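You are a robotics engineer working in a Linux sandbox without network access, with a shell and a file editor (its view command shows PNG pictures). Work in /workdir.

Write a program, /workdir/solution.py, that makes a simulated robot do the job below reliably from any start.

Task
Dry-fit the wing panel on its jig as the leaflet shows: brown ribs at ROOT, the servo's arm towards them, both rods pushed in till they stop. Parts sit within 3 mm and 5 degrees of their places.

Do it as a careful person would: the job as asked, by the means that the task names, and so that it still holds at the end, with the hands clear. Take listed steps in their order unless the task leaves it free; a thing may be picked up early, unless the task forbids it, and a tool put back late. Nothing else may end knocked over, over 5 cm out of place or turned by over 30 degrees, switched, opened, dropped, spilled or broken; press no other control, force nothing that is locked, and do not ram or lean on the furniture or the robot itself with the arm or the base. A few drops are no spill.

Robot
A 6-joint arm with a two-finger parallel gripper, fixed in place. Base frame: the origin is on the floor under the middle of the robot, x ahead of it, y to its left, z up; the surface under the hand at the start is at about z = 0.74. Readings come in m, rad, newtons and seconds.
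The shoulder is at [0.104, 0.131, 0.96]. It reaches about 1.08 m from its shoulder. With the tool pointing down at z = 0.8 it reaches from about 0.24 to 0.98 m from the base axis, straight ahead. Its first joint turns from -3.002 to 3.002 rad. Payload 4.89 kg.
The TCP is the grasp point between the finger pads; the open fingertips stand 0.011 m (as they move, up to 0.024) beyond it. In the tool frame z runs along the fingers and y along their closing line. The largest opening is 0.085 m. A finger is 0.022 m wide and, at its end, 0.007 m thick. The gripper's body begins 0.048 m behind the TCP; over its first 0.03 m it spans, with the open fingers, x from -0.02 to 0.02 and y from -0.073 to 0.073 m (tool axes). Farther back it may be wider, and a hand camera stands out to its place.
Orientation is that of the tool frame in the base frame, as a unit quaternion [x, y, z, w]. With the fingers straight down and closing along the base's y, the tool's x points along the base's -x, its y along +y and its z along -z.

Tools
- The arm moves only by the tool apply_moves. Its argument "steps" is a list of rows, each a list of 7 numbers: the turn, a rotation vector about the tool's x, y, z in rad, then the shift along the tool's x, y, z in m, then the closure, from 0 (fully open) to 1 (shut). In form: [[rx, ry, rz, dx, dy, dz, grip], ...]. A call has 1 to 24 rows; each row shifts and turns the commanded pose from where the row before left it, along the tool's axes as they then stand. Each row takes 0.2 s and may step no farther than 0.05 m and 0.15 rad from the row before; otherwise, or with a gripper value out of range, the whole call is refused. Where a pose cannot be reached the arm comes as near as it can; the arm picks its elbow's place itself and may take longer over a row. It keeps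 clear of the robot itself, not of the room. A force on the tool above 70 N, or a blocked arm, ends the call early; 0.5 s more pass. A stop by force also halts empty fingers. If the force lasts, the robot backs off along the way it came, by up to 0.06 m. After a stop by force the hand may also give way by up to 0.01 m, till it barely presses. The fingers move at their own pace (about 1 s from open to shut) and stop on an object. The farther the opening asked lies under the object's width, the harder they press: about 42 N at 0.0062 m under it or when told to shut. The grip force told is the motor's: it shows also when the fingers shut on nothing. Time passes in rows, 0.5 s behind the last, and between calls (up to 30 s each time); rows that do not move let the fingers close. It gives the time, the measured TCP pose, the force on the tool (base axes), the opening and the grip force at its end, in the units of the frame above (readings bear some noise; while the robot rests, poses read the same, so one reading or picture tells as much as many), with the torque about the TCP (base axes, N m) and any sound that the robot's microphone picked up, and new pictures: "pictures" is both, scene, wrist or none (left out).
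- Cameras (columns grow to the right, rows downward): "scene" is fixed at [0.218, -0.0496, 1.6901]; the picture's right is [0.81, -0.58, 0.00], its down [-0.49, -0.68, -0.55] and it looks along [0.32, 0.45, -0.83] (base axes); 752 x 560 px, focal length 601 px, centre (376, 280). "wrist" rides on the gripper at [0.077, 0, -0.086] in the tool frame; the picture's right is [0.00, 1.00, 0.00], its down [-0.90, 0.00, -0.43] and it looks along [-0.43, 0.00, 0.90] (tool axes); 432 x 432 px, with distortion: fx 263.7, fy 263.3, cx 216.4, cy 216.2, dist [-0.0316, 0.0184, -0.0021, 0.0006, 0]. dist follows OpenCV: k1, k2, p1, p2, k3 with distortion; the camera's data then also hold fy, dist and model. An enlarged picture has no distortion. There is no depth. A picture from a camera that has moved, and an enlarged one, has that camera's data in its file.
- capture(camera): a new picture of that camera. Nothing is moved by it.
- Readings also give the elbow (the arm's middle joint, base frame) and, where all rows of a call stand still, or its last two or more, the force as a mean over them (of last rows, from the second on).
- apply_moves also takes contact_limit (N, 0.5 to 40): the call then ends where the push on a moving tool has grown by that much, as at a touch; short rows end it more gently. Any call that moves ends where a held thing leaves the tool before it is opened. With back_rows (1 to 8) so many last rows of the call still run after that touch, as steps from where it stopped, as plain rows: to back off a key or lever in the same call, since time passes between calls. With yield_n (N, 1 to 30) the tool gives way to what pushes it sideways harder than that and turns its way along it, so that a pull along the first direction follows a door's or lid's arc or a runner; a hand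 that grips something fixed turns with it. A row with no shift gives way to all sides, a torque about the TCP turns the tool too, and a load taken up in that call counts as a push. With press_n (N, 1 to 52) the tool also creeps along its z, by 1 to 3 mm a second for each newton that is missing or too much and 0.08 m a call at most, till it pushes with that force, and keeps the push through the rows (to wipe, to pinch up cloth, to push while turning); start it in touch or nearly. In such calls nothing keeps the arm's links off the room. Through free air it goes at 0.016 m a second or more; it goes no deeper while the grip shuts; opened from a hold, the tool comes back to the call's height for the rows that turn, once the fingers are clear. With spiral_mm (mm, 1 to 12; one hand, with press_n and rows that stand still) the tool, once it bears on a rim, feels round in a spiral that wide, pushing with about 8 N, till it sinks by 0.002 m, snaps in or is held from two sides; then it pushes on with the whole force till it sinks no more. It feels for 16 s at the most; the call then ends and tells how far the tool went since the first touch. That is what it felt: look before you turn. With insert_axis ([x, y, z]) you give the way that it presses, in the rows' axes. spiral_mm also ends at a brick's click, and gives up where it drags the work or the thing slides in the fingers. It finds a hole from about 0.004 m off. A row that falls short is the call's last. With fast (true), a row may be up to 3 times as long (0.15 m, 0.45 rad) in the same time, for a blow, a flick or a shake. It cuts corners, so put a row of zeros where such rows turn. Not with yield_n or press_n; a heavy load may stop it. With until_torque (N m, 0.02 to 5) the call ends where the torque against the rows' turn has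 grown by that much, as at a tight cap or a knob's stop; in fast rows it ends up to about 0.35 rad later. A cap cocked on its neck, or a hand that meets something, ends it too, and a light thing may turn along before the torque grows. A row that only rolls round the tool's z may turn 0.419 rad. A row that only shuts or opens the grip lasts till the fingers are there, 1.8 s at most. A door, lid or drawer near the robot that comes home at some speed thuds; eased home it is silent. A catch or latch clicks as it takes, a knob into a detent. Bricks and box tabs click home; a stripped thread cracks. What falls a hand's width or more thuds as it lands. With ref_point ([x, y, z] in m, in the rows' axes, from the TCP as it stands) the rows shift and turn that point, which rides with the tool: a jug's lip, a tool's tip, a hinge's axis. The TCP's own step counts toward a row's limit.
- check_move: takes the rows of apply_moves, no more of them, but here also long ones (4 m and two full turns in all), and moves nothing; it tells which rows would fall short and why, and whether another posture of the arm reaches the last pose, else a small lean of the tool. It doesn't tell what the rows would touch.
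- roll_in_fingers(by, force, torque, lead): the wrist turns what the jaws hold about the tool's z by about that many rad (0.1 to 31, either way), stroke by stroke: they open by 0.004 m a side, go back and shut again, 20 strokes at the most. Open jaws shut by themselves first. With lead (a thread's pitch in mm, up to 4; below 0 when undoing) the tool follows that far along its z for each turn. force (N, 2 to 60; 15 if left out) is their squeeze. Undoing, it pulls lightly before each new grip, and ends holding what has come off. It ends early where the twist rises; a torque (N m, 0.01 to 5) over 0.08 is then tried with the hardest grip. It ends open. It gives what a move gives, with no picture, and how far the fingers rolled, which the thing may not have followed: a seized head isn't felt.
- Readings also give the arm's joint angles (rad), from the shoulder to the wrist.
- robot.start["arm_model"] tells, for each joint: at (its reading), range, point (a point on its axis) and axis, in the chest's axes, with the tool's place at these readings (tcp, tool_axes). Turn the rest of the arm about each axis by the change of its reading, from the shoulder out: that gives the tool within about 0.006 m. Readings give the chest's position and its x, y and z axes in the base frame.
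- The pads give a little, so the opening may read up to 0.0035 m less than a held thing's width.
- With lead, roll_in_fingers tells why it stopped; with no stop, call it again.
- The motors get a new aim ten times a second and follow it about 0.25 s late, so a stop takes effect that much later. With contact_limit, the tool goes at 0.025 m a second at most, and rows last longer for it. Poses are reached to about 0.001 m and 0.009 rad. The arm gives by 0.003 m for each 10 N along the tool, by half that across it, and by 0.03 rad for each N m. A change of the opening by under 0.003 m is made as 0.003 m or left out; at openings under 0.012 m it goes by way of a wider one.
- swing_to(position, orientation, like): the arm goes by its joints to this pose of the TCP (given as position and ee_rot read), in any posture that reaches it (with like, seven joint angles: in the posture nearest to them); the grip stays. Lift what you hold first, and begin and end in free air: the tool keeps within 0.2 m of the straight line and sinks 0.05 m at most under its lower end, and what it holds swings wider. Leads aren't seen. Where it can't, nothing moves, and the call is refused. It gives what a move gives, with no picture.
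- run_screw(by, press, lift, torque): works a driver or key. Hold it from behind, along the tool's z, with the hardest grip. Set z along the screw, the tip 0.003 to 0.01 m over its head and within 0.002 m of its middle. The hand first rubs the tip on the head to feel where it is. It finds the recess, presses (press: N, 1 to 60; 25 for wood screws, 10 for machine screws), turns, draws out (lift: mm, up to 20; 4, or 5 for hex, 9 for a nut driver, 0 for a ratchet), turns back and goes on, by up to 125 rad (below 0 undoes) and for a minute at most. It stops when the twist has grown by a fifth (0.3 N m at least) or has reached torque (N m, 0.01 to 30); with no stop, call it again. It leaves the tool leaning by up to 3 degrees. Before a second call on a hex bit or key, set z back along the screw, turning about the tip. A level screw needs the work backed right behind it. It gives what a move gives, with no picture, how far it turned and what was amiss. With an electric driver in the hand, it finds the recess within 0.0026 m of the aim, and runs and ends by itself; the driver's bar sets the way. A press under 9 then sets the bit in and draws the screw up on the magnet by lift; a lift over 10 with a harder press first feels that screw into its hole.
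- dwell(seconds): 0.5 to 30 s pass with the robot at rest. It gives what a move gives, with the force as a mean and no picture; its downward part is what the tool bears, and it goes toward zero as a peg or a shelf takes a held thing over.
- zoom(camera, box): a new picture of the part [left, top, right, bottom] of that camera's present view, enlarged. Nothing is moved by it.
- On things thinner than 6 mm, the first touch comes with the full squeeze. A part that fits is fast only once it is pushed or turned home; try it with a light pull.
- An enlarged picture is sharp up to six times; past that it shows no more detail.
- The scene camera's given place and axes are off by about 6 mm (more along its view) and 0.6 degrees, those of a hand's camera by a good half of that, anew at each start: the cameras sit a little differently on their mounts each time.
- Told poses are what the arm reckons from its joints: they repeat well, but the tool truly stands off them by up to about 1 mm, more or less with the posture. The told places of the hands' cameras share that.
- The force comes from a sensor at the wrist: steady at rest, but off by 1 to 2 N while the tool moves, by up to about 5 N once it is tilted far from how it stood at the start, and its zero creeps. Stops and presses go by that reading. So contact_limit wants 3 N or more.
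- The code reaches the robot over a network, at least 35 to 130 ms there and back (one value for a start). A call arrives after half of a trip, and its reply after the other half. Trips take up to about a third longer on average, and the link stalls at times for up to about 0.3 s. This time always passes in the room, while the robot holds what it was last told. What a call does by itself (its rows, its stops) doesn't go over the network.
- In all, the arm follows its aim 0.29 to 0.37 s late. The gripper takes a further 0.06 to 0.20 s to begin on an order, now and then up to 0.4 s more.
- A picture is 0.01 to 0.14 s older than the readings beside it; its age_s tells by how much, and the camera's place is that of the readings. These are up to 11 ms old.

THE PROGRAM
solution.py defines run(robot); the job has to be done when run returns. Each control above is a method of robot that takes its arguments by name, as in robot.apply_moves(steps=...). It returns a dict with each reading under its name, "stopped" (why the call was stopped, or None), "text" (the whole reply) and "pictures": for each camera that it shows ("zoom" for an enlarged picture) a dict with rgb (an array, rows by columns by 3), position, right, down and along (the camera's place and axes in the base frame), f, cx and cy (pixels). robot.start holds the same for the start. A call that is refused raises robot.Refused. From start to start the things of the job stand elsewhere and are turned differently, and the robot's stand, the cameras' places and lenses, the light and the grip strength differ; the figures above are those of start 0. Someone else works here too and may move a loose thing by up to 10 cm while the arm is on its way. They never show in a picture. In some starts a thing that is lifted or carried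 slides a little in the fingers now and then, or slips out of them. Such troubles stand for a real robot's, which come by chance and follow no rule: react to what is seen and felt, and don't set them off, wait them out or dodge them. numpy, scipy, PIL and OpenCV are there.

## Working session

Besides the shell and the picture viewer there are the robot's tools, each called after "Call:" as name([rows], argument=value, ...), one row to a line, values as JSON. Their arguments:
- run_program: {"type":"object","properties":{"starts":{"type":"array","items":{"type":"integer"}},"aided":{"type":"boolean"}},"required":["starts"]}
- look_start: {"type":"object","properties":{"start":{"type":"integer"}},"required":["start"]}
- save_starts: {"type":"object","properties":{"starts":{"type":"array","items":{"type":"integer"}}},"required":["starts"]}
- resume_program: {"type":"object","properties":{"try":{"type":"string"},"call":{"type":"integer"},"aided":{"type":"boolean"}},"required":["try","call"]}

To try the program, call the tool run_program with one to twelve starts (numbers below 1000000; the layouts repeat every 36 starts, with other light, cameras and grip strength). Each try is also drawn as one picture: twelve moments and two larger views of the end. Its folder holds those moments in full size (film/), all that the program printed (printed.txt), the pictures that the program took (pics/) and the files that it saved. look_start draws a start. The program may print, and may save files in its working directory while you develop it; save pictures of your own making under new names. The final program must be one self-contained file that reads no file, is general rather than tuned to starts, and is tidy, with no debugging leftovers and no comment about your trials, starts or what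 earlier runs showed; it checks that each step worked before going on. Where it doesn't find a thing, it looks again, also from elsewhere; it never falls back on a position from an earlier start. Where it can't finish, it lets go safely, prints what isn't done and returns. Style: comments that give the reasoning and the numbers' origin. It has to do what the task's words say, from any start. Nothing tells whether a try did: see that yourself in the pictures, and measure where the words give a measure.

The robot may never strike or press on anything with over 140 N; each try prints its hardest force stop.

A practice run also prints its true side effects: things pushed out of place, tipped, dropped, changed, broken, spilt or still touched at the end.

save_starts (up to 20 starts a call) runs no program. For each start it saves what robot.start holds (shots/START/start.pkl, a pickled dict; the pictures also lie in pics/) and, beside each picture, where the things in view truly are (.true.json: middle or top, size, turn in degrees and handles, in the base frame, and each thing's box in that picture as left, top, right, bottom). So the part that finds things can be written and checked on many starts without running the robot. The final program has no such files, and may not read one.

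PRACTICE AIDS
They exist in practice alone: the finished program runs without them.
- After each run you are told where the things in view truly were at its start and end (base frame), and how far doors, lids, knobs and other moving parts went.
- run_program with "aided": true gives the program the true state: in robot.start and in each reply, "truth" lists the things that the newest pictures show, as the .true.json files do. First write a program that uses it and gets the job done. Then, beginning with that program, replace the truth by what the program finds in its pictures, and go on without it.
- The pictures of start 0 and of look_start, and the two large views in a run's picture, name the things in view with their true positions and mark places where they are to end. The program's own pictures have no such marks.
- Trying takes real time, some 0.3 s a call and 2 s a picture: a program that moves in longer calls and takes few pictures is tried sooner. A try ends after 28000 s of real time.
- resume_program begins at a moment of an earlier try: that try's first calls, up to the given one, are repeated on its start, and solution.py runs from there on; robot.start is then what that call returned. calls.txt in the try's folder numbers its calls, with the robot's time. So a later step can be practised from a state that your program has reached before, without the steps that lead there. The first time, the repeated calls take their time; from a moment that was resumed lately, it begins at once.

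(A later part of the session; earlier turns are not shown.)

```bash
cd /workdir; cat runs/013_start42/log.txt | cut -c1-220 | tail -70; tail -15 runs/013_start42/calls.txt | cut -c1-250; wc -l src/*.py dev/*.py
```

```text
redness -0.20 [ 0.22 -0.63 -0.33]
match pale rib 0.31/0.13 0.32/0.06
bar pale rib (0,) 0.36 [568. 641.   0.]
redness 0.12 [ 0.23 -0.21 -1.19]
redness 0.12 [ 0.23 -0.19 -1.15]
match pale rib 0.24/0.15 0.17/0.15
bar pale rib (0,) 0.36 [625. 128.   0.]
redness 0.09 [ 0.22 -0.19 -1.  ]
redness 0.08 [ 0.22 -0.19 -1.  ]
match pale rib 0.25/0.19 0.24/0.21
bar tip plate (0,) 0.80 [566. 669.   0.]
match tip plate 0.71/0.67 0.67/0.66
bar tip plate (0,) 0.26 [568. 817.   0.]
match tip plate 0.23/0.33 0.24/0.34
bar tip plate (0,) 0.25 [475. 667.   4.]
match tip plate 0.28/0.00 0.29/0.00
bar tip plate (0,) 0.25 [568. 787.   0.]
match tip plate 0.14/0.23 0.18/0.23
bar top spar (0,) 0.96 [644.  23.   0.]
match top spar 0.78/0.96
bar top spar (0,) 0.57 [772. -34.   3.]
match top spar 0.56/0.56
bar top spar (0,) 0.43 [983. -28.   0.]
match top spar 0.50/0.93
bar top spar (0,) 0.25 [849.  18. 177.]
match top spar 0.30/0.01
bar top spar (0,) 0.24 [451.  28. 177.]
match top spar 0.26/0.01
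bar black rod (0,) 0.46 [719. 276.  90.]
match black rod 0.41/0.96
bar black rod (0,) 0.27 [ 859. -171.    0.]
match black rod 0.27/0.60
bar black rod (0,) 0.26 [750. 274.  90.]
match black rod 0.22/0.36
bar black rod (0,) 0.25 [881. 284.  90.]
match black rod 0.21/0.22
bar steel rod (0,) 0.46 [754. 275.  88.]
match steel rod 0.36/0.83
bar steel rod (0,) 0.35 [906. 573.  64.]
match steel rod 0.40/0.84
bar steel rod (0,) 0.30 [816. 293.  88.]
match steel rod 0.44/0.86
bar steel rod (0,) 0.24 [693.  96.   0.]
match steel rod 0.14/0.11
FOUND top spar [643.58  23.04 755.15] 0.14 0.78 0.9636927
FOUND trailing edge strip [643.6   54.21 758.08] -179.87 0.71 0.98364913
FOUND pale rib [568.6  699.72 763.17] 0.02 0.66 0.9403816
FOUND pale rib [568.62 815.98 761.95] 0.10 0.61 0.9583438
FOUND leading edge strip [643.57  85.16 760.03] 0.11 0.55 0.95687026
FOUND servo tray [738.62 449.39 758.73] 0.09 0.53 0.9483808
FOUND slotted spar [640.24 127.73 759.32] 179.18 0.56 0.8787035
FOUND brown rib [568.31 641.53 761.15] 0.10 0.56 0.87300444
FOUND pale rib [568.1  786.86 760.63] 0.13 0.60 0.80224234
FOUND brown rib [568.69 757.14 763.83] -0.01 0.55 0.8732944
FOUND tip plate [568.33 670.27 766.13] 0.18 0.71 0.67382663
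FOUND top spar [986.9  -26.71 743.48] 2.06 0.50 0.9292793
FOUND slotted spar [643.77 171.08 747.01] 0.79 0.57 0.8005318
FOUND pale rib [568.38 612.48 761.56] 0.11 0.52 0.80812025
FOUND pale rib [568.25 728.68 761.9 ] 0.14 0.51 0.77644265
FOUND black rod [717.79 274.04 761.71] 89.97 0.41 0.9634593
FOUND steel rod [815.58 291.91 758.05] 90.39 0.44 0.8562814
FOUND servo [708.94 570.99 752.28] -168.40 0.40 0.9124335
===== slotted spar 55 59.91
match slotted spar 0.54/0.73
match slotted spar 0.54/0.73
plan [ 0.    0.   27.88  0.    0.    0.  ] 0.34 16.03
match slotted spar 0.70/0.71
hover [ 0.19 -0.09  0.06 -0.   -0.01 -0.  ]
grip None 4.10 4.03 33.30 [0.3 0.5 0.6] [ 0.15 -0.5  -0.53]
TROUBLE the slotted spar is not between the fingers
60 75.6 s zoom
61 77.7 s apply_moves
62 77.8 s zoom
63 77.9 s zoom
64 81.1 s apply_moves
65 84.7 s apply_moves
66 84.9 s capture
67 86.9 s apply_moves
68 90.8 s apply_moves
69 90.9 s capture
70 92.5 s apply_moves
71 94.3 s apply_moves
72 96.2 s apply_moves
73 96.3 s capture
74 96.5 s capture
   81 src/00_head.py
  192 src/10_shapes.py
  123 src/15_kinds.py
  197 src/20_hand.py
  181 src/30_fit.py
  157 src/40_search.py
  198 src/50_bench.py
   90 src/60_grip.py
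  176 src/70_job.py
   15 dev/ba0.py
   85 dev/ba1.py
   17 dev/dbg.py
   60 dev/lib0.py
   30 dev/meas.py
   27 dev/meas2.py
   10 dev/mont.py
   23 dev/o_col.py
    6 dev/o_jig.py
   12 dev/o_ov.py
   19 dev/o_rod.py
   14 dev/o_search.py
   24 dev/o_servo.py
   35 dev/off.py
   13 dev/reach.py
   13 dev/t_look.py
   18 dev/t_run.py
   23 dev/t_survey.py
 1839 total
```

```bash
cd /workdir; cat src/00_head.py src/10_shapes.py src/15_kinds.py
```

```text
"""Dry-fit the wing panel on its jig, in the order of the leaflet.

Lengths are in mm and poses are 4 x 4 matrices; metres appear only at the robot's controls.
"""
import itertools
from dataclasses import dataclass

import cv2
import numpy as np
from scipy.spatial.transform import Rotation


class Trouble(Exception):
    """A step did not work out; the message says what was seen or felt."""


class Lost(Trouble):
    """A part has to be looked for again."""

    def __init__(self, part, what):
        super().__init__(f"the {part.kind.name} {what}")
        self.part = part


# ---------------------------------------------------------------------------------------------
# Poses
# ---------------------------------------------------------------------------------------------

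def frame(axes=np.eye(3), origin=(0, 0, 0)):
    pose = np.eye(4)
    pose[:3, :3], pose[:3, 3] = axes, origin
    return pose


def shift(x=0.0, y=0.0, z=0.0):
    return frame(origin=(x, y, z))


def turn(axis, degrees):
    return frame(Rotation.from_euler(axis, degrees, degrees=True).as_matrix())


def inverse(pose):
    return frame(pose[:3, :3].T, -pose[:3, :3].T @ pose[:3, 3])


def carry(pose, points):
    """The points, given in the pose's own axes, in the axes that the pose is given in."""
    return np.asarray(points, float) @ pose[:3, :3].T + pose[:3, 3]


def to_vector(pose):
    """A pose as six numbers: its shift (mm) and its rotation vector (rad)."""
    return np.r_[pose[:3, 3], Rotation.from_matrix(pose[:3, :3]).as_rotvec()]


def from_vector(vector):
    return frame(Rotation.from_rotvec(vector[3:]).as_matrix(), vector[:3])


def blend(start, end, share):
    return start @ from_vector(share * to_vector(inverse(start) @ end))


def heading(pose):
    """The direction of the pose's x axis seen from above, in degrees."""
    return np.degrees(np.arctan2(pose[1, 0], pose[0, 0]))


def unit(vectors):
    return vectors / np.maximum(np.linalg.norm(vectors, axis=-1, keepdims=True), 1e-9)


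def wrap(degrees):
    return (degrees + 180) % 360 - 180


# The tool with its fingers straight down, closing along y, and the camera on the -x side.
DOWN = frame(np.diag([-1.0, 1.0, -1.0]))


# ---------------------------------------------------------------------------------------------
# Solids
# ---------------------------------------------------------------------------------------------

def box(xs, ys, zs):
    """A cell: eight corners, with x changing slowest and z fastest."""
    return np.array(list(itertools.product(xs, ys, zs)), float)


def slabs(top, bottom, ys):
    """Cells of a plate between two outlines z(x), given as corner lists; it spans ys."""
    cells = []
    breaks = np.unique([x for x, _ in [*top, *bottom]])
    for left, right in zip(breaks, breaks[1:]):
        # Read a hair inside the slab, since an outline may jump at a break.
        cells.append([(x, y, np.interp(inside, *np.transpose(outline)))
                      for x, inside in ((left, left + 1e-6), (right, right - 1e-6))
                      for y in ys for outline in (bottom, top)])
    return list(np.array(cells))


def bar(top, bottom, xs):
    """Cells of a bar along x whose section lies between two outlines z(y)."""
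    return [cell.reshape(2, 2, 2, 3).transpose(1, 0, 2, 3).reshape(8, 3)[:, [1, 0, 2]]
            for cell in slabs(top, bottom, xs)]


def notch(middle, width, rim, floor, bevel=(0, 0)):
    """Outline corners of a notch cut from the level rim to the level floor."""
    half, knee = width / 2, rim + np.sign(floor - rim) * bevel[1]
    side = [(half + bevel[0], rim), (half, knee), (half, floor)]
    return [(middle - x, z) for x, z in side] + [(middle + x, z) for x, z in side[::-1]]


class Solid:
    """A body made of convex six-sided cells, with sample points along its edges."""

    FACES = np.array([(0, 1, 3, 2), (4, 5, 7, 6), (0, 1, 5, 4), (2, 3, 7, 6), (0, 2, 6, 4),
                      (1, 3, 7, 5)])
    EDGES = [(a, a | bit) for a in range(8) for bit in (1, 2, 4) if not a & bit]

    def __init__(self, cells, spacing=3.0, smooth=False):
        self.smooth = smooth            # its facets stand for a round surface
        self.cells = np.array(cells, float)
        self.corners = self.cells.reshape(-1, 3)
        self.low, self.high = self.corners.min(0), self.corners.max(0)
        self.size, self.middle = self.high - self.low, (self.high + self.low) / 2
        self.extremes = box(*zip(self.low, self.high))
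        quads = self.cells[:, self.FACES]
        normals = unit(np.cross(quads[:, :, 2] - quads[:, :, 0], quads[:, :, 3] - quads[:, :, 1]))
        outward = quads.mean(2) - self.cells.mean(1)[:, None]
        self.normals = normals * np.sign((normals * outward).sum(-1, keepdims=True))
        self.offsets = (self.normals * quads.mean(2)).sum(-1)
        self.points, self.tangents = self._edge_samples(spacing)

    def _heights(self, points):
        """Height of each point over each face of each cell."""
        flat = points @ self.normals.reshape(-1, 3).T - self.offsets.ravel()
        return flat.reshape(len(points), len(self.cells), 6)

    def distance(self, points):
        """Distance from the surface, negative inside (a little short beside edges)."""
        return self._heights(points).max(2).min(1)

    def clearance(self, points, most):
        """The least distance of any of the points, or most if they are all farther off."""
        near = points[((points > self.low - most) & (points < self.high + most)).all(1)]
        return self.distance(near).min(initial=most)

    def core(self):
        """Points well inside the body, spread all over its length."""
        points = self.middle + (self.points - self.middle) * (0.97, 0.4, 0.85)
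        return points[self.distance(points) < 0]

    def blocks(self, points, eye):
        """Whether the body stands between each point and the eye."""
        start = self._heights(points)
        rate = self._heights(eye[None]) - start
        crossing = -start / np.where(np.abs(rate) < 1e-9, 1e-9, rate)
        enter = np.where(rate <= -1e-9, crossing, 0).max(2)
        leave = np.where(rate > -1e-9, crossing, 1).min(2)
        return (np.maximum(enter, 0) < np.minimum(leave, 1)).any(1)

    def _edge_samples(self, spacing):
        """Points a hair outside the body's creases; seams between cells are left out."""
        points, tangents = [], []
        for cell, (a, b) in itertools.product(self.cells, self.EDGES):
            length = np.linalg.norm(cell[b] - cell[a])
            if length > 0.9:
                count = int(np.ceil(min(length / spacing + 1, length / 1.2)))
                shares = (np.arange(count) + 0.5) / count
                points.extend(cell[a] + np.outer(shares, cell[b] - cell[a]))
                tangents.extend([(cell[b] - cell[a]) / length] * count)
        _, first = np.unique(np.round(points, 2) + 0.0, axis=0, return_index=True)
        points, tangents = np.array(points)[first], np.array(tangents)[first]
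        # On a flat face just half of a small ring round the point is free of material.
        across = unit(np.cross(tangents, (0.31, 0.52, 0.79)))
        ring = [np.cos(a) * across + np.sin(a) * np.cross(tangents, across)
                for a in np.arange(32) * np.pi / 16]
        free = np.array([self.distance(points + 0.02 * way) > 0 for way in ring])
        crease = (free.sum(0) != 16) & free.any(0)
        outward = unit((free[..., None] * ring).sum(0))
        return (points + 0.02 * outward)[crease], tangents[crease]


# ---------------------------------------------------------------------------------------------
# The kit, as measured in close pictures of it
# ---------------------------------------------------------------------------------------------
# The jig's axes: x from the leading to the trailing edge, y from ROOT to TIP, z up from the
# middle of its top. Every part has its length along x, is gripped across y, and stands on z = 0.

BOARD = (200, 360, 18)
STATIONS = np.arange(-154, 155, 44)             # y of the ribs, ROOT first
SPAR_LINES = (-32, 28)                          # x of the two spars
LEADING_LINE, TRAILING_LINE = -77, 77.5         # x of the edge strips' middles
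STRIP_END = 164                                 # half the length of spars and strips
TOP_SPAR_FLOORS = (21.2, 16)                    # z of the ribs' two top notches
ROD_HOLES = ((-18, 13), (45, 9.5))              # x and z of the brown ribs' holes
ROD_LENGTH = 130
SLOT_BEVEL = (1.2, 2)
RIB_BOTTOM = [(-75, 0), *notch(-32, 4.5, 0, 7.2, SLOT_BEVEL), *notch(28, 4.5, 0, 7.2, SLOT_BEVEL),
              (76, 0)]
RIB_TOP = [(-75, 13.5), (-71.5, 16), (-60, 21.5), (-45, 26), (-36.4, 27), (-35.3, 25),
           (-35.3, 21.2), (-28.7, 21.2), (-28.7, 26), (-27.6, 28), (-4, 27), (23.6, 22.8),
           (24.7, 20.8), (24.7, 16), (31.3, 16), (31.3, 19), (32.4, 21), (56, 16), (76, 10)]
PLATE_TOP = [(-75, 18), (-71, 27), (-62, 33), (-44, 36), (36, 36), (62, 32), (72, 25), (76, 16)]


def slotted_spar_solid():
    cuts = sorted([(y, 4.5, 14, 6.8, SLOT_BEVEL) for y in STATIONS] + [(0, 14.6, 14, 10, (0.9, 2))])
    top = [(-STRIP_END, 14), *[corner for cut in cuts for corner in notch(*cut)], (STRIP_END, 14)]
    return Solid(slabs(top, [(-STRIP_END, 0), (STRIP_END, 0)], (-2, 2)), 5)


def edge_strip_solid(back, front):
    """A strip from two sections: the whole back, and the front that is notched for the ribs."""
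    def piece(top, xs):
        return bar(top, [(top[0][0], 0), (top[-1][0], 0)], xs)
    ends = np.sort(np.r_[-STRIP_END, STATIONS - 2.6, STATIONS + 2.6, STRIP_END]).reshape(-1, 2)
    return Solid(piece(back, (-STRIP_END, STRIP_END)) + [c for xs in ends for c in piece(front, xs)], 5)


def tray_solid():
    cells = [box((-27.7, 27.7), (-15.5, 15.5), (0, 3)), box((-32, -27.7), (-7, 7), (0, 3)),
             box((27.7, 32), (-7, 7), (0, 3))]
    for sx, sy in itertools.product((-1, 1), repeat=2):
        cells += [box((15.3 * sx, 18.3 * sx), (6.3 * sy, 12.3 * sy), (3, 8.5)),
                  box((11.8 * sx, 17.8 * sx), (12.3 * sy, 15.3 * sy), (3, 8.5))]
    return Solid(cells)


def servo_solid():
    """The case, its label, and the arm that stands up beside its +x face."""
    arm = [(x, 4 + side * half, z) for x in (13.6, 15.6) for side in (-1, 1)
           for half, z in ((3, 4), (2, 26.5))]
    return Solid([box((-12, 12), (-15, 15), (0, 11)), box((-9, 9), (-9, 9), (11, 11.05)), arm], 2)


def rod_solid(diameter):
    """A rod as a bar of 14 sides."""
    angles = np.linspace(np.pi, 0, 8) * 0.998 + 0.003
    top = np.c_[np.cos(angles), 1 + np.sin(angles)] * diameter / 2
    bottom = np.c_[top[:, 0], diameter - top[:, 1]]
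    return Solid(bar(top, bottom, (-ROD_LENGTH / 2, ROD_LENGTH / 2)), 3, smooth=True)


def jig_solid():
    """The board with its guide pegs: a pair on each strip at y = +-88, and a stop at each end."""
    cells = [box((-BOARD[0] / 2, BOARD[0] / 2), (-BOARD[1] / 2, BOARD[1] / 2), (-BOARD[2], 0))]
    for x, width in ((LEADING_LINE, 14), (SPAR_LINES[0], 4), (SPAR_LINES[1], 4), (TRAILING_LINE, 13)):
        for sx, sy in itertools.product((-1, 1), repeat=2):
            face = x + sx * (width / 2 + 0.4)
            cells.append(box((face, face + 3.8 * sx), (81 * sy, 95 * sy), (0, 6)))
        cells += [box((x - 4, x + 4), (164.4 * sy, 168.4 * sy), (0, 8)) for sy in (-1, 1)]
    return Solid(cells)


def printed_lines():
    """Points and directions along the parts' outlines that are printed on the jig."""
    long_lines = np.array([-84, -70.2, -33.85, -30.15, 26.15, 29.85, 71.15, 84])
    cross_lines = np.r_[STATIONS - 1.88, STATIONS + 1.88]
    samples = [(x, y, 0, 0, 1, 0) for x in long_lines for y in np.arange(-160, 161, 4)
               if np.abs(cross_lines - y).min() > 3]
    samples += [(x, y, 0, 1, 0, 0) for y in cross_lines for x in np.arange(-66, 68, 4)
                if np.abs(long_lines - x).min() > 3]
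    return np.hsplit(np.array(samples, float), 2)


JIG, JIG_LINES = jig_solid(), printed_lines()
BARE_BOARD = Solid(JIG.cells[:1], 8)


# A colour is three logarithms: red over green, blue over green, and brightness, each against the
# jig's white. A thing's colours are a path from its lit faces to its shaded ones.
WHITE = [(0, 0, 0.2), (0, -0.03, -0.7)]
FIXTURE = [(-0.03, 0.09, -0.9), (-0.05, 0.05, -1.9)]
SERVO_LABEL = [(0.75, 0, -0.5), (1.25, -0.2, -0.9)]


@dataclass(eq=False)
class Kind:
    """A kind of part."""
    name: str
    solid: Solid
    colours: list
    places: list                    # its poses on the jig
    entry: float                    # how far over its place it can first touch something
    depths: tuple                   # how far the fingertips go down past its top, best first
    stations: tuple = (0,)          # where along it the fingers may hold
    rolls: tuple = (0,)             # turns about its length, in degrees, on which it can lie
    symmetric: bool = False         # whether it is the same end for end
    patches: list = None            # pairs of points and the colours that they show

    def __post_init__(self):
        if not self.patches:
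            core = self.solid.core()
            pieces = np.array_split(core[np.argsort(core[:, 0])], 1 + int(self.solid.size[0] / 100))
            self.patches = [(piece, self.colours) for piece in pieces]

    def resting(self, roll, x, y, degrees, level):
        """The pose in which it lies on that level with its middle over x, y."""
        rolled = turn("z", degrees) @ turn("x", roll) @ shift(*-self.solid.middle)
        return shift(x, y, level - carry(rolled, self.solid.extremes)[:, 2].min()) @ rolled

    def reversals(self, pose):
        """The pose, and those turned about the vertical that look much like it from afar."""
        if self.symmetric and abs(pose[2, 2]) > 0.7:
            return [pose]
        middle = pose @ shift(0, 0, self.solid.middle[2])
        axis = "xyz"[np.abs(pose[2, :3]).argmax()]
        ways = (0, 90, 180, 270) if self.solid.size[0] < 1.5 * self.solid.size[1] else (0, 180)
        return [middle @ turn(axis, way) @ inverse(middle) @ pose for way in ways]


def make_kit():
    """The kinds of parts, in the order in which the leaflet fits them."""
    spanwise = turn("z", -90)
    strip = dict(entry=8, stations=np.arange(-128, 129, 8))
    edge = dict(strip, rolls=(0, 90, -90, 180))
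    rib = dict(entry=16, depths=(12, 8), stations=np.arange(-50, 51, 5), rolls=(0, 90, -90))
    rib_solid = Solid(slabs(RIB_TOP, RIB_BOTTOM, (-2, 2)))
    leading = edge_strip_solid([(-7, 6), (-5.5, 9.7), (-2, 12.7), (1.4, 14)], [(1.4, 14), (7, 16)])
    trailing = edge_strip_solid([(-6.5, 9), (0.9, 10.4)], [(0.9, 10.4), (6.5, 11.5)])
    servo_patches = [(box((-7, 7), (-7, 7), (11, 11)), SERVO_LABEL),
                     (np.linspace((14.6, 4, 16), (14.6, 4, 26), 8), WHITE)]
    kit = [
        Kind("slotted spar", slotted_spar_solid(),
             [(0.27, -0.41, -0.4), (0.25, -0.45, -1.2), (0.24, -0.2, -0.95)],
             [shift(x) @ spanwise for x in SPAR_LINES],
             depths=(10, 7), rolls=(0, 90), symmetric=True, **strip),
        Kind("leading edge strip", leading, [(0.1, -0.19, 0.05), (0.09, -0.28, -0.7)],
             [shift(LEADING_LINE) @ spanwise], depths=(14.5,), **edge),
        Kind("trailing edge strip", trailing, WHITE,
             [shift(TRAILING_LINE) @ turn("z", 90)], depths=(9.5,), **edge),
        Kind("servo tray", tray_solid(), [(-0.38, 0.42, -0.45), (-0.5, 0.5, -1.2)],
             [shift(-2, 0, 10)], entry=4, depths=(5, 2.5), symmetric=True),
        Kind("servo", servo_solid(), [(-0.03, 0, -2.2), (0.03, 0, -1.2), *SERVO_LABEL, *WHITE],
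             [shift(-2, 0, 13) @ spanwise], entry=5.5, depths=(4.6,), patches=servo_patches),
        Kind("brown rib", rib_solid, [(0.26, -0.21, -0.9), (0.37, -0.43, -1.7)],
             [shift(0, y) for y in STATIONS[:2]], **rib),
        Kind("pale rib", rib_solid, [(0.21, -0.38, -0.35), (0.18, -0.42, -1.1)],
             [shift(0, y) for y in STATIONS[2:7]], **rib),
        Kind("tip plate", Solid(slabs(PLATE_TOP, RIB_BOTTOM, (-2, 2))),
             [(0.28, -0.8, -0.4), (0.33, -1.7, -0.9)], [shift(0, STATIONS[7])], **rib),
        # A top spar is aimed to end 1 mm short of the tip plate.
        Kind("top spar", Solid([box((-156, 156), (-3, 3), (0, 6))], 5),
             [(0.49, -0.24, -0.4), (0.53, -0.3, -1.1)],
             [shift(x, -5, z) @ spanwise for x, z in zip(SPAR_LINES, TOP_SPAR_FLOORS)],
             depths=(4.8,), symmetric=True, **strip),
    ]
    # A rod stops on the first pale rib, which has no holes. It is held 42 mm from its tail,
    # clear of the cradle's posts, which stand 15 to 28 mm from each end.
    middle = STATIONS[2] - 2 - ROD_LENGTH / 2
    rods = (("black rod", 8, [(-0.02, 0.07, -0.7), (-0.02, 0.02, -1.9)]),
            ("steel rod", 6, [(-0.01, 0.02, 0.2), (-0.06, -0.02, -0.9)]))
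    for (name, diameter, colours), (x, z) in zip(rods, ROD_HOLES):
        kit.append(Kind(name, rod_solid(diameter), colours,
                        [shift(x, middle, z - diameter / 2) @ spanwise], entry=0,
                        depths=(diameter / 2 + 3,), stations=(-23, 23), symmetric=True))
    return kit


@dataclass(eq=False)
class Part:
    """A part as last seen, with the shares of its edges and of its colours that showed."""
    kind: Kind
    pose: np.ndarray
    edges: float
    colour: float
    place: np.ndarray = None        # its place on the jig, once it sits there

    @property
    def middle(self):
        return carry(self.pose, self.kind.solid.middle)

    @property
    def score(self):
        return self.edges * self.colour

    @property
    def sure(self):
        return self.edges > 0.2 and self.colour > 0.5

    def overlaps(self, other):
        """Whether two sightings claim the same spot, as seen from above."""
        for one, two in ((self, other), (other, self)):
            axis = carry(one.pose, np.linspace((-0.5, 0, 0), (0.5, 0, 0), 20) * one.kind.solid.size)
            outline = carry(two.pose, two.kind.solid.extremes)[:, :2].astype(np.float32)
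            axis += one.middle - one.pose[:3, 3]
            inside = [cv2.pointPolygonTest(cv2.convexHull(outline), point[:2], True) > -2 for point in axis]
            if np.mean(inside) > 0.4 and abs(one.middle[2] - two.middle[2]) < 18:
                return True
        return False
```

```bash
cd /workdir; cat src/20_hand.py src/30_fit.py
```

```text
# ---------------------------------------------------------------------------------------------
# The hand and its camera
# ---------------------------------------------------------------------------------------------

# The camera's stated mount in the tool's axes: it leans 25.5 degrees towards the fingers.
CAMERA = shift(77, 0, -86) @ turn("y", -25.5) @ turn("z", 90)
FULL_GAP = 85.2
PICTURE_SIZE, FOCAL_LENGTH = 432, 264


def fingertip(gap):
    """How far the fingertips stand beyond the TCP: they swing on links of 57 mm."""
    return 24 - 57 + np.sqrt(57 ** 2 - (gap / 2 - 6) ** 2)


def gripper_solid(gap):
    """Fingers, links, body and camera in the tool's axes, a little too large."""
    tip, half = fingertip(gap), gap / 2
    cells = [box((-38, 38), (-45, 45), (-130, -62)), box((-20, 20), (-60, 60), (-62, -46)),
             box((62, 100), (-20, 20), (-125, -92))]
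    for side in (-1, 1):
        levels = [(tip, 11, half, half + 7), (tip - 18, 11, half, half + 8),
                  (tip - 38, 11.5, half, half + 16), (tip - 46, 18, half + 2, half + 30),
                  (-46, 20, 3, 62 + half / 4)]
        for lower, upper in zip(levels, levels[1:]):
            cells.append([(sx * level[1], side * level[2 + k], level[0])
                          for sx in (-1, 1) for k in (0, 1) for level in (upper, lower)])
    return Solid(cells, 4)


def posture(pose):
    """How many mm the arm could reach beyond this tool pose, and the last joint's angle in
    degrees. The lengths are those of robot.start["arm_model"]."""
    wrist = pose[:3, 3] - 242 * pose[:3, 2] - (60, 0, 960)
    swing = np.arctan2(wrist[1], wrist[0]) - np.arcsin(127 / max(np.hypot(*wrist[:2]), 127))
    sideways = np.array([-np.sin(swing), np.cos(swing), 0])
    forward = unit(np.cross(pose[:3, 2], sideways))
    spare = 817 - np.linalg.norm(wrist - 100 * forward - 127 * sideways)
    return spare, np.degrees(np.arctan2(forward @ pose[:3, 1], -forward @ pose[:3, 0]))


def reachable(pose, margin=18):
    """The arm stops some 15 mm short of full stretch, and its last joint at 175 degrees."""
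    spare, twist = posture(pose)
    return spare > margin and abs(twist) < 168


class Picture:
    """A wrist picture with the camera's geometry. Its hand pose comes from the camera's data,
    which are ten times finer than the pose readings."""

    def __init__(self, data, hand):
        self.owner, self.gap = hand, hand.gap
        self.rgb = hand.evenly_exposed(np.asarray(data["rgb"], np.float32))
        left, _, right = np.linalg.svd(np.transpose([data["right"], data["down"], data["along"]]))
        self.told = frame(left @ right, 1000 * np.asarray(data["position"]))
        self.hand = self.told @ inverse(CAMERA)
        self.focal = np.array([data["f"], data.get("fy", data["f"])])
        self.centre = np.array([data["cx"], data["cy"]])
        self.distortion = data.get("dist", (0, 0, 0, 0, 0))
        self.limit = np.array(self.rgb.shape[1::-1]) - 3

    @property
    def camera(self):
        return self.told @ self.owner.mount_error

    @property
    def eye(self):
        return self.camera[:3, 3]

    def project(self, points, camera=None):
        local = carry(inverse(self.camera if camera is None else camera), points)
        x, y = np.moveaxis(np.clip(local[..., :2] / np.maximum(local[..., 2:], 1), -1.5, 1.5), -1, 0)
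        k1, k2, p1, p2, _ = self.distortion
        r2 = x * x + y * y
        radial = 1 + k1 * r2 + k2 * r2 * r2
        return self.centre + self.focal * np.stack(
            [x * radial + 2 * p1 * x * y + p2 * (r2 + 2 * x * x),
             y * radial + 2 * p2 * x * y + p1 * (r2 + 2 * y * y)], -1)

    def colours(self, pixels):
        """Colours at a two-dimensional array of pixel positions."""
        return cv2.remap(self.rgb, pixels.astype(np.float32), None, cv2.INTER_LINEAR,
                         borderMode=cv2.BORDER_REPLICATE)

    def sees(self, points, bodies=()):
        """Whether points are in the picture and hidden neither by the gripper nor by bodies,
        which are pairs of a solid and its pose."""
        pixels = self.project(points)
        seen = ((pixels > 2) & (pixels < self.limit)).all(-1)
        for solid, pose in [(self.owner.gripper(self.gap), self.hand), *bodies]:
            back = inverse(pose)
            seen[seen] = ~solid.blocks(carry(back, points[seen]), carry(back, self.eye))
        return seen


class Hand:
    """Moves the tool through poses in the base frame and takes the wrist pictures."""

    def __init__(self, robot):
        self.robot, self.reading = robot, robot.start
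        self.mount_error = np.eye(4)
        self.white = None               # the colour that this camera gives the jig
        self.table_tint = None
        self.closure = 0.0
        self.aim = self.pose            # what the robot's commanded pose is believed to be
        self._grippers = {}

    @property
    def pose(self):
        return frame(Rotation.from_quat(self.reading["ee_rot"]).as_matrix(),
                     1000 * np.asarray(self.reading["position"]))

    @property
    def gap(self):
        return 1000 * self.reading["finger_gap"]

    @property
    def force(self):
        return np.array(self.reading["force"], float)

    def gripper(self, gap):
        gap = round(gap)
        if gap not in self._grippers:
            self._grippers[gap] = gripper_solid(gap)
        return self._grippers[gap]

    def tint(self, rgb):
        """Colours in the terms of the kit's table. The 8 added levels calm the grain in shadows."""
        red, green, blue = np.moveaxis((rgb + 8) / (self.white + 8), -1, 0)
        return np.log(np.stack([red / green, blue / green, (red + green + blue) / 3], -1))

    def evenly_exposed(self, rgb):
        """Each picture sets its own exposure; this undoes that by the table's brightness."""
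        if self.table_tint is None:
            return rgb
        tints = self.tint(cv2.resize(rgb, (54, 54), interpolation=cv2.INTER_AREA)) - self.table_tint
        table = np.linalg.norm(tints[..., :2], axis=2) < 0.08
        return rgb / np.float32(np.exp(np.median(tints[table, 2]))) if table.mean() > 0.1 else rgb

    def _rows(self, poses, stride, swing):
        rows, last = [], self.aim
        for pose in poses:
            whole = to_vector(inverse(last) @ pose)
            count = int(np.ceil(max(np.linalg.norm(whole[:3]) / stride,
                                    np.linalg.norm(whole[3:]) / swing) - 1e-6))
            for k in range(count):
                axes = Rotation.from_rotvec(whole[3:] * k / count).as_matrix()
                rows.append([*(whole[3:] / count).tolist(),
                             *(axes.T @ whole[:3] / count / 1000).tolist(), self.closure])
            last = pose
        return rows

    def move(self, *poses, stride=40, swing=0.14, **options):
        """Goes through the poses, by stride mm and swing rad a row at most, and comes to rest.
        Returns why the robot stopped short, or None."""
        rows = self._rows(poses, stride, swing) + [[0.0] * 6 + [self.closure]]
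        for first in range(0, len(rows), 24):
            self.reading = self.robot.apply_moves(steps=rows[first:first + 24], **options)
            if self.reading["stopped"]:
                self.aim = self.pose
                return self.reading["stopped"]
        # Poses are reached to 1 mm and 0.009 rad. More means that the arm fell short, and the
        # rest is scatter round the commanded pose, which readings therefore correct only in part.
        miss = to_vector(inverse(poses[-1]) @ self.pose)
        short = np.linalg.norm(miss[:3]) > 6 or np.linalg.norm(miss[3:]) > 0.04
        self.aim = blend(poses[-1], self.pose, 1 if short else 0.5)
        return "out of reach" if short else None

    def travel(self, target, level):
        """Goes up to the level (a height of the TCP), across and down to the target. On the way
        the wrist turns the way round that its last joint allows."""
        start, end = [shift(z=max(level - pose[2, 3], 0)) @ pose for pose in (self.aim, target)]
        twists = [posture(pose)[1] for pose in (start, end)]
        plain = [pose @ turn("z", -twist) for pose, twist in zip((start, end), twists)]
        way = [blend(*plain, share) @ turn("z", np.interp(share, (0, 1), twists))
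               for share in np.linspace(0, 1, 2 + int(abs(twists[1] - twists[0]) / 50))]
        stop = self.move(*way, target)
        if stop:
            raise Trouble(f"the arm was stopped on its way ({stop})")

    def open_to(self, gap):
        self.closure = float(np.clip(1 - gap / FULL_GAP, 0, 1))
        self.reading = self.robot.apply_moves(steps=[[0.0] * 6 + [self.closure]] * 2)

    def picture(self):
        return Picture(self.robot.capture(camera="wrist")["pictures"]["wrist"], self)

    def scene(self):
        return Picture(self.robot.capture(camera="scene")["pictures"]["scene"], self)

    def enlarged(self, middle, size):
        left, top = np.clip(np.subtract(middle, size / 2), 0, PICTURE_SIZE - size)
        area = [float(v) for v in (left, top, left + size, top + size)]
        return Picture(self.robot.zoom(camera="wrist", box=area)["pictures"]["zoom"], self)


# ---------------------------------------------------------------------------------------------
# Fitting a solid to pictures
# ---------------------------------------------------------------------------------------------

STEP = 0.5                                      # px between the samples of a colour profile


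def likeness(tints, colours):
    """How near tints lie to a path of colours, from 0 to 1. Light varies the brightness far more
    than the hue, and strong hues more than weak ones."""
    best = 0
    for start, end in zip(np.float32(colours), np.float32(colours)[1:]):
        leeway = np.float32((0.06, 0.08, 0.3)) + np.abs(start + end) * np.float32((0.07, 0.07, 0))
        way, off = (end - start) / leeway, (tints - start) / leeway
        off -= np.clip(off @ way / (way @ way), 0, 1)[..., None] * way
        best = np.maximum(best, 1 / (1 + ((off ** 2).sum(-1) / 3) ** 2))
    return best


class Marks:
    """Model points in one picture, and for each the few places across its edge where the
    picture shows an edge (or a printed line): offsets in px, and strengths from 0 to 1."""

    def __init__(self, picture, pose, points, tangents, reach):
        self.picture, self.points = picture, points
        world = carry(pose, points)
        self.pixels = picture.project(world)
        along = picture.project(world + 0.5 * tangents @ pose[:3, :3].T) - self.pixels
        self.normals = unit(along[:, ::-1] * (1, -1))
        # The few edges that cross a part's length are all that fixes it lengthwise.
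        self.crossing = np.abs(tangents[:, 0]) < 0.7
        self.reach = reach
        steps = int(np.ceil((reach + 3) / STEP))
        self.grid = np.arange(-steps, steps + 1) * STEP
        line = self.pixels[:, None] + self.grid[:, None] * self.normals[:, None]
        self.profiles = np.mean([picture.colours(line + k * unit(along)[:, None])
                                 for k in (-1, 0, 1)], 0)
        self.inside = ((line > 0) & (line < picture.limit + 2)).all(-1)

    def shifted(self, values, pixels):
        return np.roll(values, -int(pixels / STEP), 1)

    def keep_peaks(self, response, strength):
        before, after = np.roll(response, 1, 1), np.roll(response, -1, 1)
        peak = (response > before) & (response >= after) & (np.abs(self.grid) <= self.reach)
        between = (before - after) / (2 * np.minimum(before + after - 2 * response, -1e-6))
        strength = strength * peak * self.inside
        best = np.argsort(-strength, 1)[:, :2 + int(self.reach / 3)]
        self.offsets = np.take_along_axis(self.grid + STEP * between, best, 1)
        self.strengths = np.take_along_axis(strength, best, 1)
        return self


def edge_marks(picture, solid, pose, colours, bodies, reach):
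    """Marks on the solid's visible edges. They count the more, the better the colours on their
    two sides agree with where the solid is."""
    world = carry(pose, solid.points)
    eye = carry(inverse(pose), picture.eye)
    rays = solid.points - eye
    sideways = np.cross(unit(rays), solid.tangents)
    seen = np.linalg.norm(sideways, axis=1) > 0.3           # an edge seen end on has no direction
    seen[seen] = picture.sees(world[seen], [*bodies, (solid, pose)])
    points, tangents, sideways = solid.points[seen], solid.tangents[seen], unit(sideways[seen])
    # An edge is part of the outline if the solid lies on just one side of it.
    step = 0.2 if solid.smooth else 0.5
    covered = np.array([solid.blocks(points + side * step * sideways + 0.2 * rays[seen], eye)
                        for side in (-1, 1)])
    used = covered[0] != covered[1] if solid.smooth else np.ones(len(points), bool)
    if used.sum() < 6:
        return None
    marks = Marks(picture, pose, points[used], tangents[used], reach)
    towards = picture.project(carry(pose, (points + sideways)[used])) - marks.pixels
    covered = np.where((towards * marks.normals).sum(1) > 0, covered[:, used], covered[::-1, used])
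    marks.outline = covered[0] != covered[1]

    change = np.linalg.norm(marks.shifted(marks.profiles, 1) - marks.shifted(marks.profiles, -1), axis=2)
    # Contrast, with a floor that keeps the grain in dark places from counting.
    contrast = change / (np.linalg.norm(marks.profiles, axis=2) + 60)
    strength = contrast ** 2 / (contrast ** 2 + 0.07 ** 2)
    if colours:
        alike = likeness(picture.owner.tint(marks.profiles), colours)
        sides = [np.maximum(marks.shifted(alike, 1.5 * side), marks.shifted(alike, 2.5 * side))
                 for side in (-1, 1)]
        inner = np.where(covered[0][:, None], sides[0], sides[1])
        outer = np.where(covered[0][:, None], sides[1], sides[0])
        strength *= np.where(marks.outline[:, None], (0.1 + 0.9 * inner) * (1 - 0.5 * outer),
                             0.05 + 0.45 * np.minimum(*sides))
    return marks.keep_peaks(change, strength)


def line_marks(picture, pose, bodies, reach):
    """Marks on the thin dark lines that are printed on the jig."""
    points, tangents = JIG_LINES
    seen = picture.sees(carry(pose, points + (0, 0, 0.05)), [*bodies, (JIG, pose)])
    if seen.sum() < 6:
        return None
    marks = Marks(picture, pose, points[seen], tangents[seen], reach)
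    red = marks.profiles[..., 0] + 10                       # blue ink is darkest in the red
    before, after = marks.shifted(red, -2), marks.shifted(red, 2)
    depth = np.maximum(1 - red / np.minimum(before, after), 0)
    marks.outline = np.ones(seen.sum(), bool)
    return marks.keep_peaks(before + after - 2 * red, depth ** 2 / (depth ** 2 + 0.04 ** 2))


def solve(marks, project, sigmas, start, tries):
    """The small change (a vector, with prior spread sigmas about zero) that lays the points on
    their marks, and the share of the points that then lie on one.

    project(marks, change) gives the points' pixels; the marks were taken at the change start."""
    def across(change):
        return np.concatenate([((project(m, change) - m.pixels) * m.normals).sum(1) for m in marks])

    slopes = np.transpose([across(start + 0.01 * step) / 0.01 for step in np.diag(sigmas)])
    offsets = np.concatenate([m.offsets for m in marks]) + (slopes @ (start / sigmas))[:, None]
    strengths = np.concatenate([m.strengths for m in marks])
    crossing = np.concatenate([m.crossing for m in marks])
    # Crossing edges weigh more, up to half of the whole.
    weights = np.where(crossing, np.clip((~crossing).sum() / max(crossing.sum(), 1), 1, 5), 1)
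    weights *= np.where(np.concatenate([m.outline for m in marks]), 1, 0.5)

    def support(changes, blur):
        misses = offsets - (changes @ slopes.T)[..., None]
        return strengths * np.exp(-0.5 * (misses / blur) ** 2)

    def settle(change, blur):
        for blur in np.geomspace(blur, 0.5, 8):
            pull = support(change, blur)
            total = pull.sum(1)
            targets = (pull * offsets).sum(1) / (total + 1e-9)
            # Neighbouring marks share their errors, so each counts as if good to 2 px only.
            trust = weights * total / (total + 0.15) * np.minimum(strengths.max(1) * 2, 1) / (1.5 + blur) ** 2
            change = np.linalg.solve(slopes.T @ (slopes * trust[:, None]) + np.eye(len(sigmas)),
                                     slopes.T @ (trust * targets))
        return change

    def share(change):
        return support(change, 0.8).max(1) @ weights / weights.sum()

    def best_of(guesses, blur, count):
        rough = support(guesses, blur).max(2) @ weights
        return [settle(guess, blur) for guess in guesses[np.argsort(-rough)[:count]]]

    def merit(change):
        return share(change) * (1 - 0.004 * change @ change)

    blur = max(marks[0].reach / 4, 0.8)
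    best = settle(start / sigmas, blur)
    if tries:
        draws = np.random.default_rng(0).normal(size=(200, len(sigmas)))
        best = max([best, *best_of(draws, blur, tries)], key=merit)
        # Long edges leave the first coordinate open, so that one is scanned by itself.
        scan = np.array([[first, *best[1:]] for first in np.linspace(-3, 3, 41)])
        best = max([best, *best_of(scan, 1, 2)], key=merit)
    return best * sigmas, share(best)


def fit(solid, colours, pose, pictures, spread, bodies=(), tries=3):
    """The solid's pose refined in the pictures, and how well it is borne out (0 to 1).
    spread: how far it may be off, along (mm) and about (degrees) its own axes."""
    sigmas = np.r_[spread[:3], np.radians(spread[3:])]
    middle = shift(*solid.middle)

    def moved(change):
        return pose @ middle @ from_vector(change) @ inverse(middle)

    def project(marks, change):
        return marks.picture.project(carry(moved(change), marks.points))

    # The first search covers twice the spread, as the nearest picture shows it.
    scale = max(p.focal[0] / np.linalg.norm(p.eye - carry(pose, solid.middle)) for p in pictures)
    stray = max(*sigmas[:3], *(sigmas[4:] * solid.size[0] / 3))
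    change, score = np.zeros(6), 0.0
    for reach, count in ((np.clip(2 * scale * stray, 3, 20), tries), (3, 0)):
        marks = [edge_marks(p, solid, moved(change), colours, bodies, reach) for p in pictures]
        marks = [m for m in marks if m]
        if not marks:
            return pose, 0.0
        change, score = solve(marks, project, sigmas, change, count)
    return moved(change), score
```

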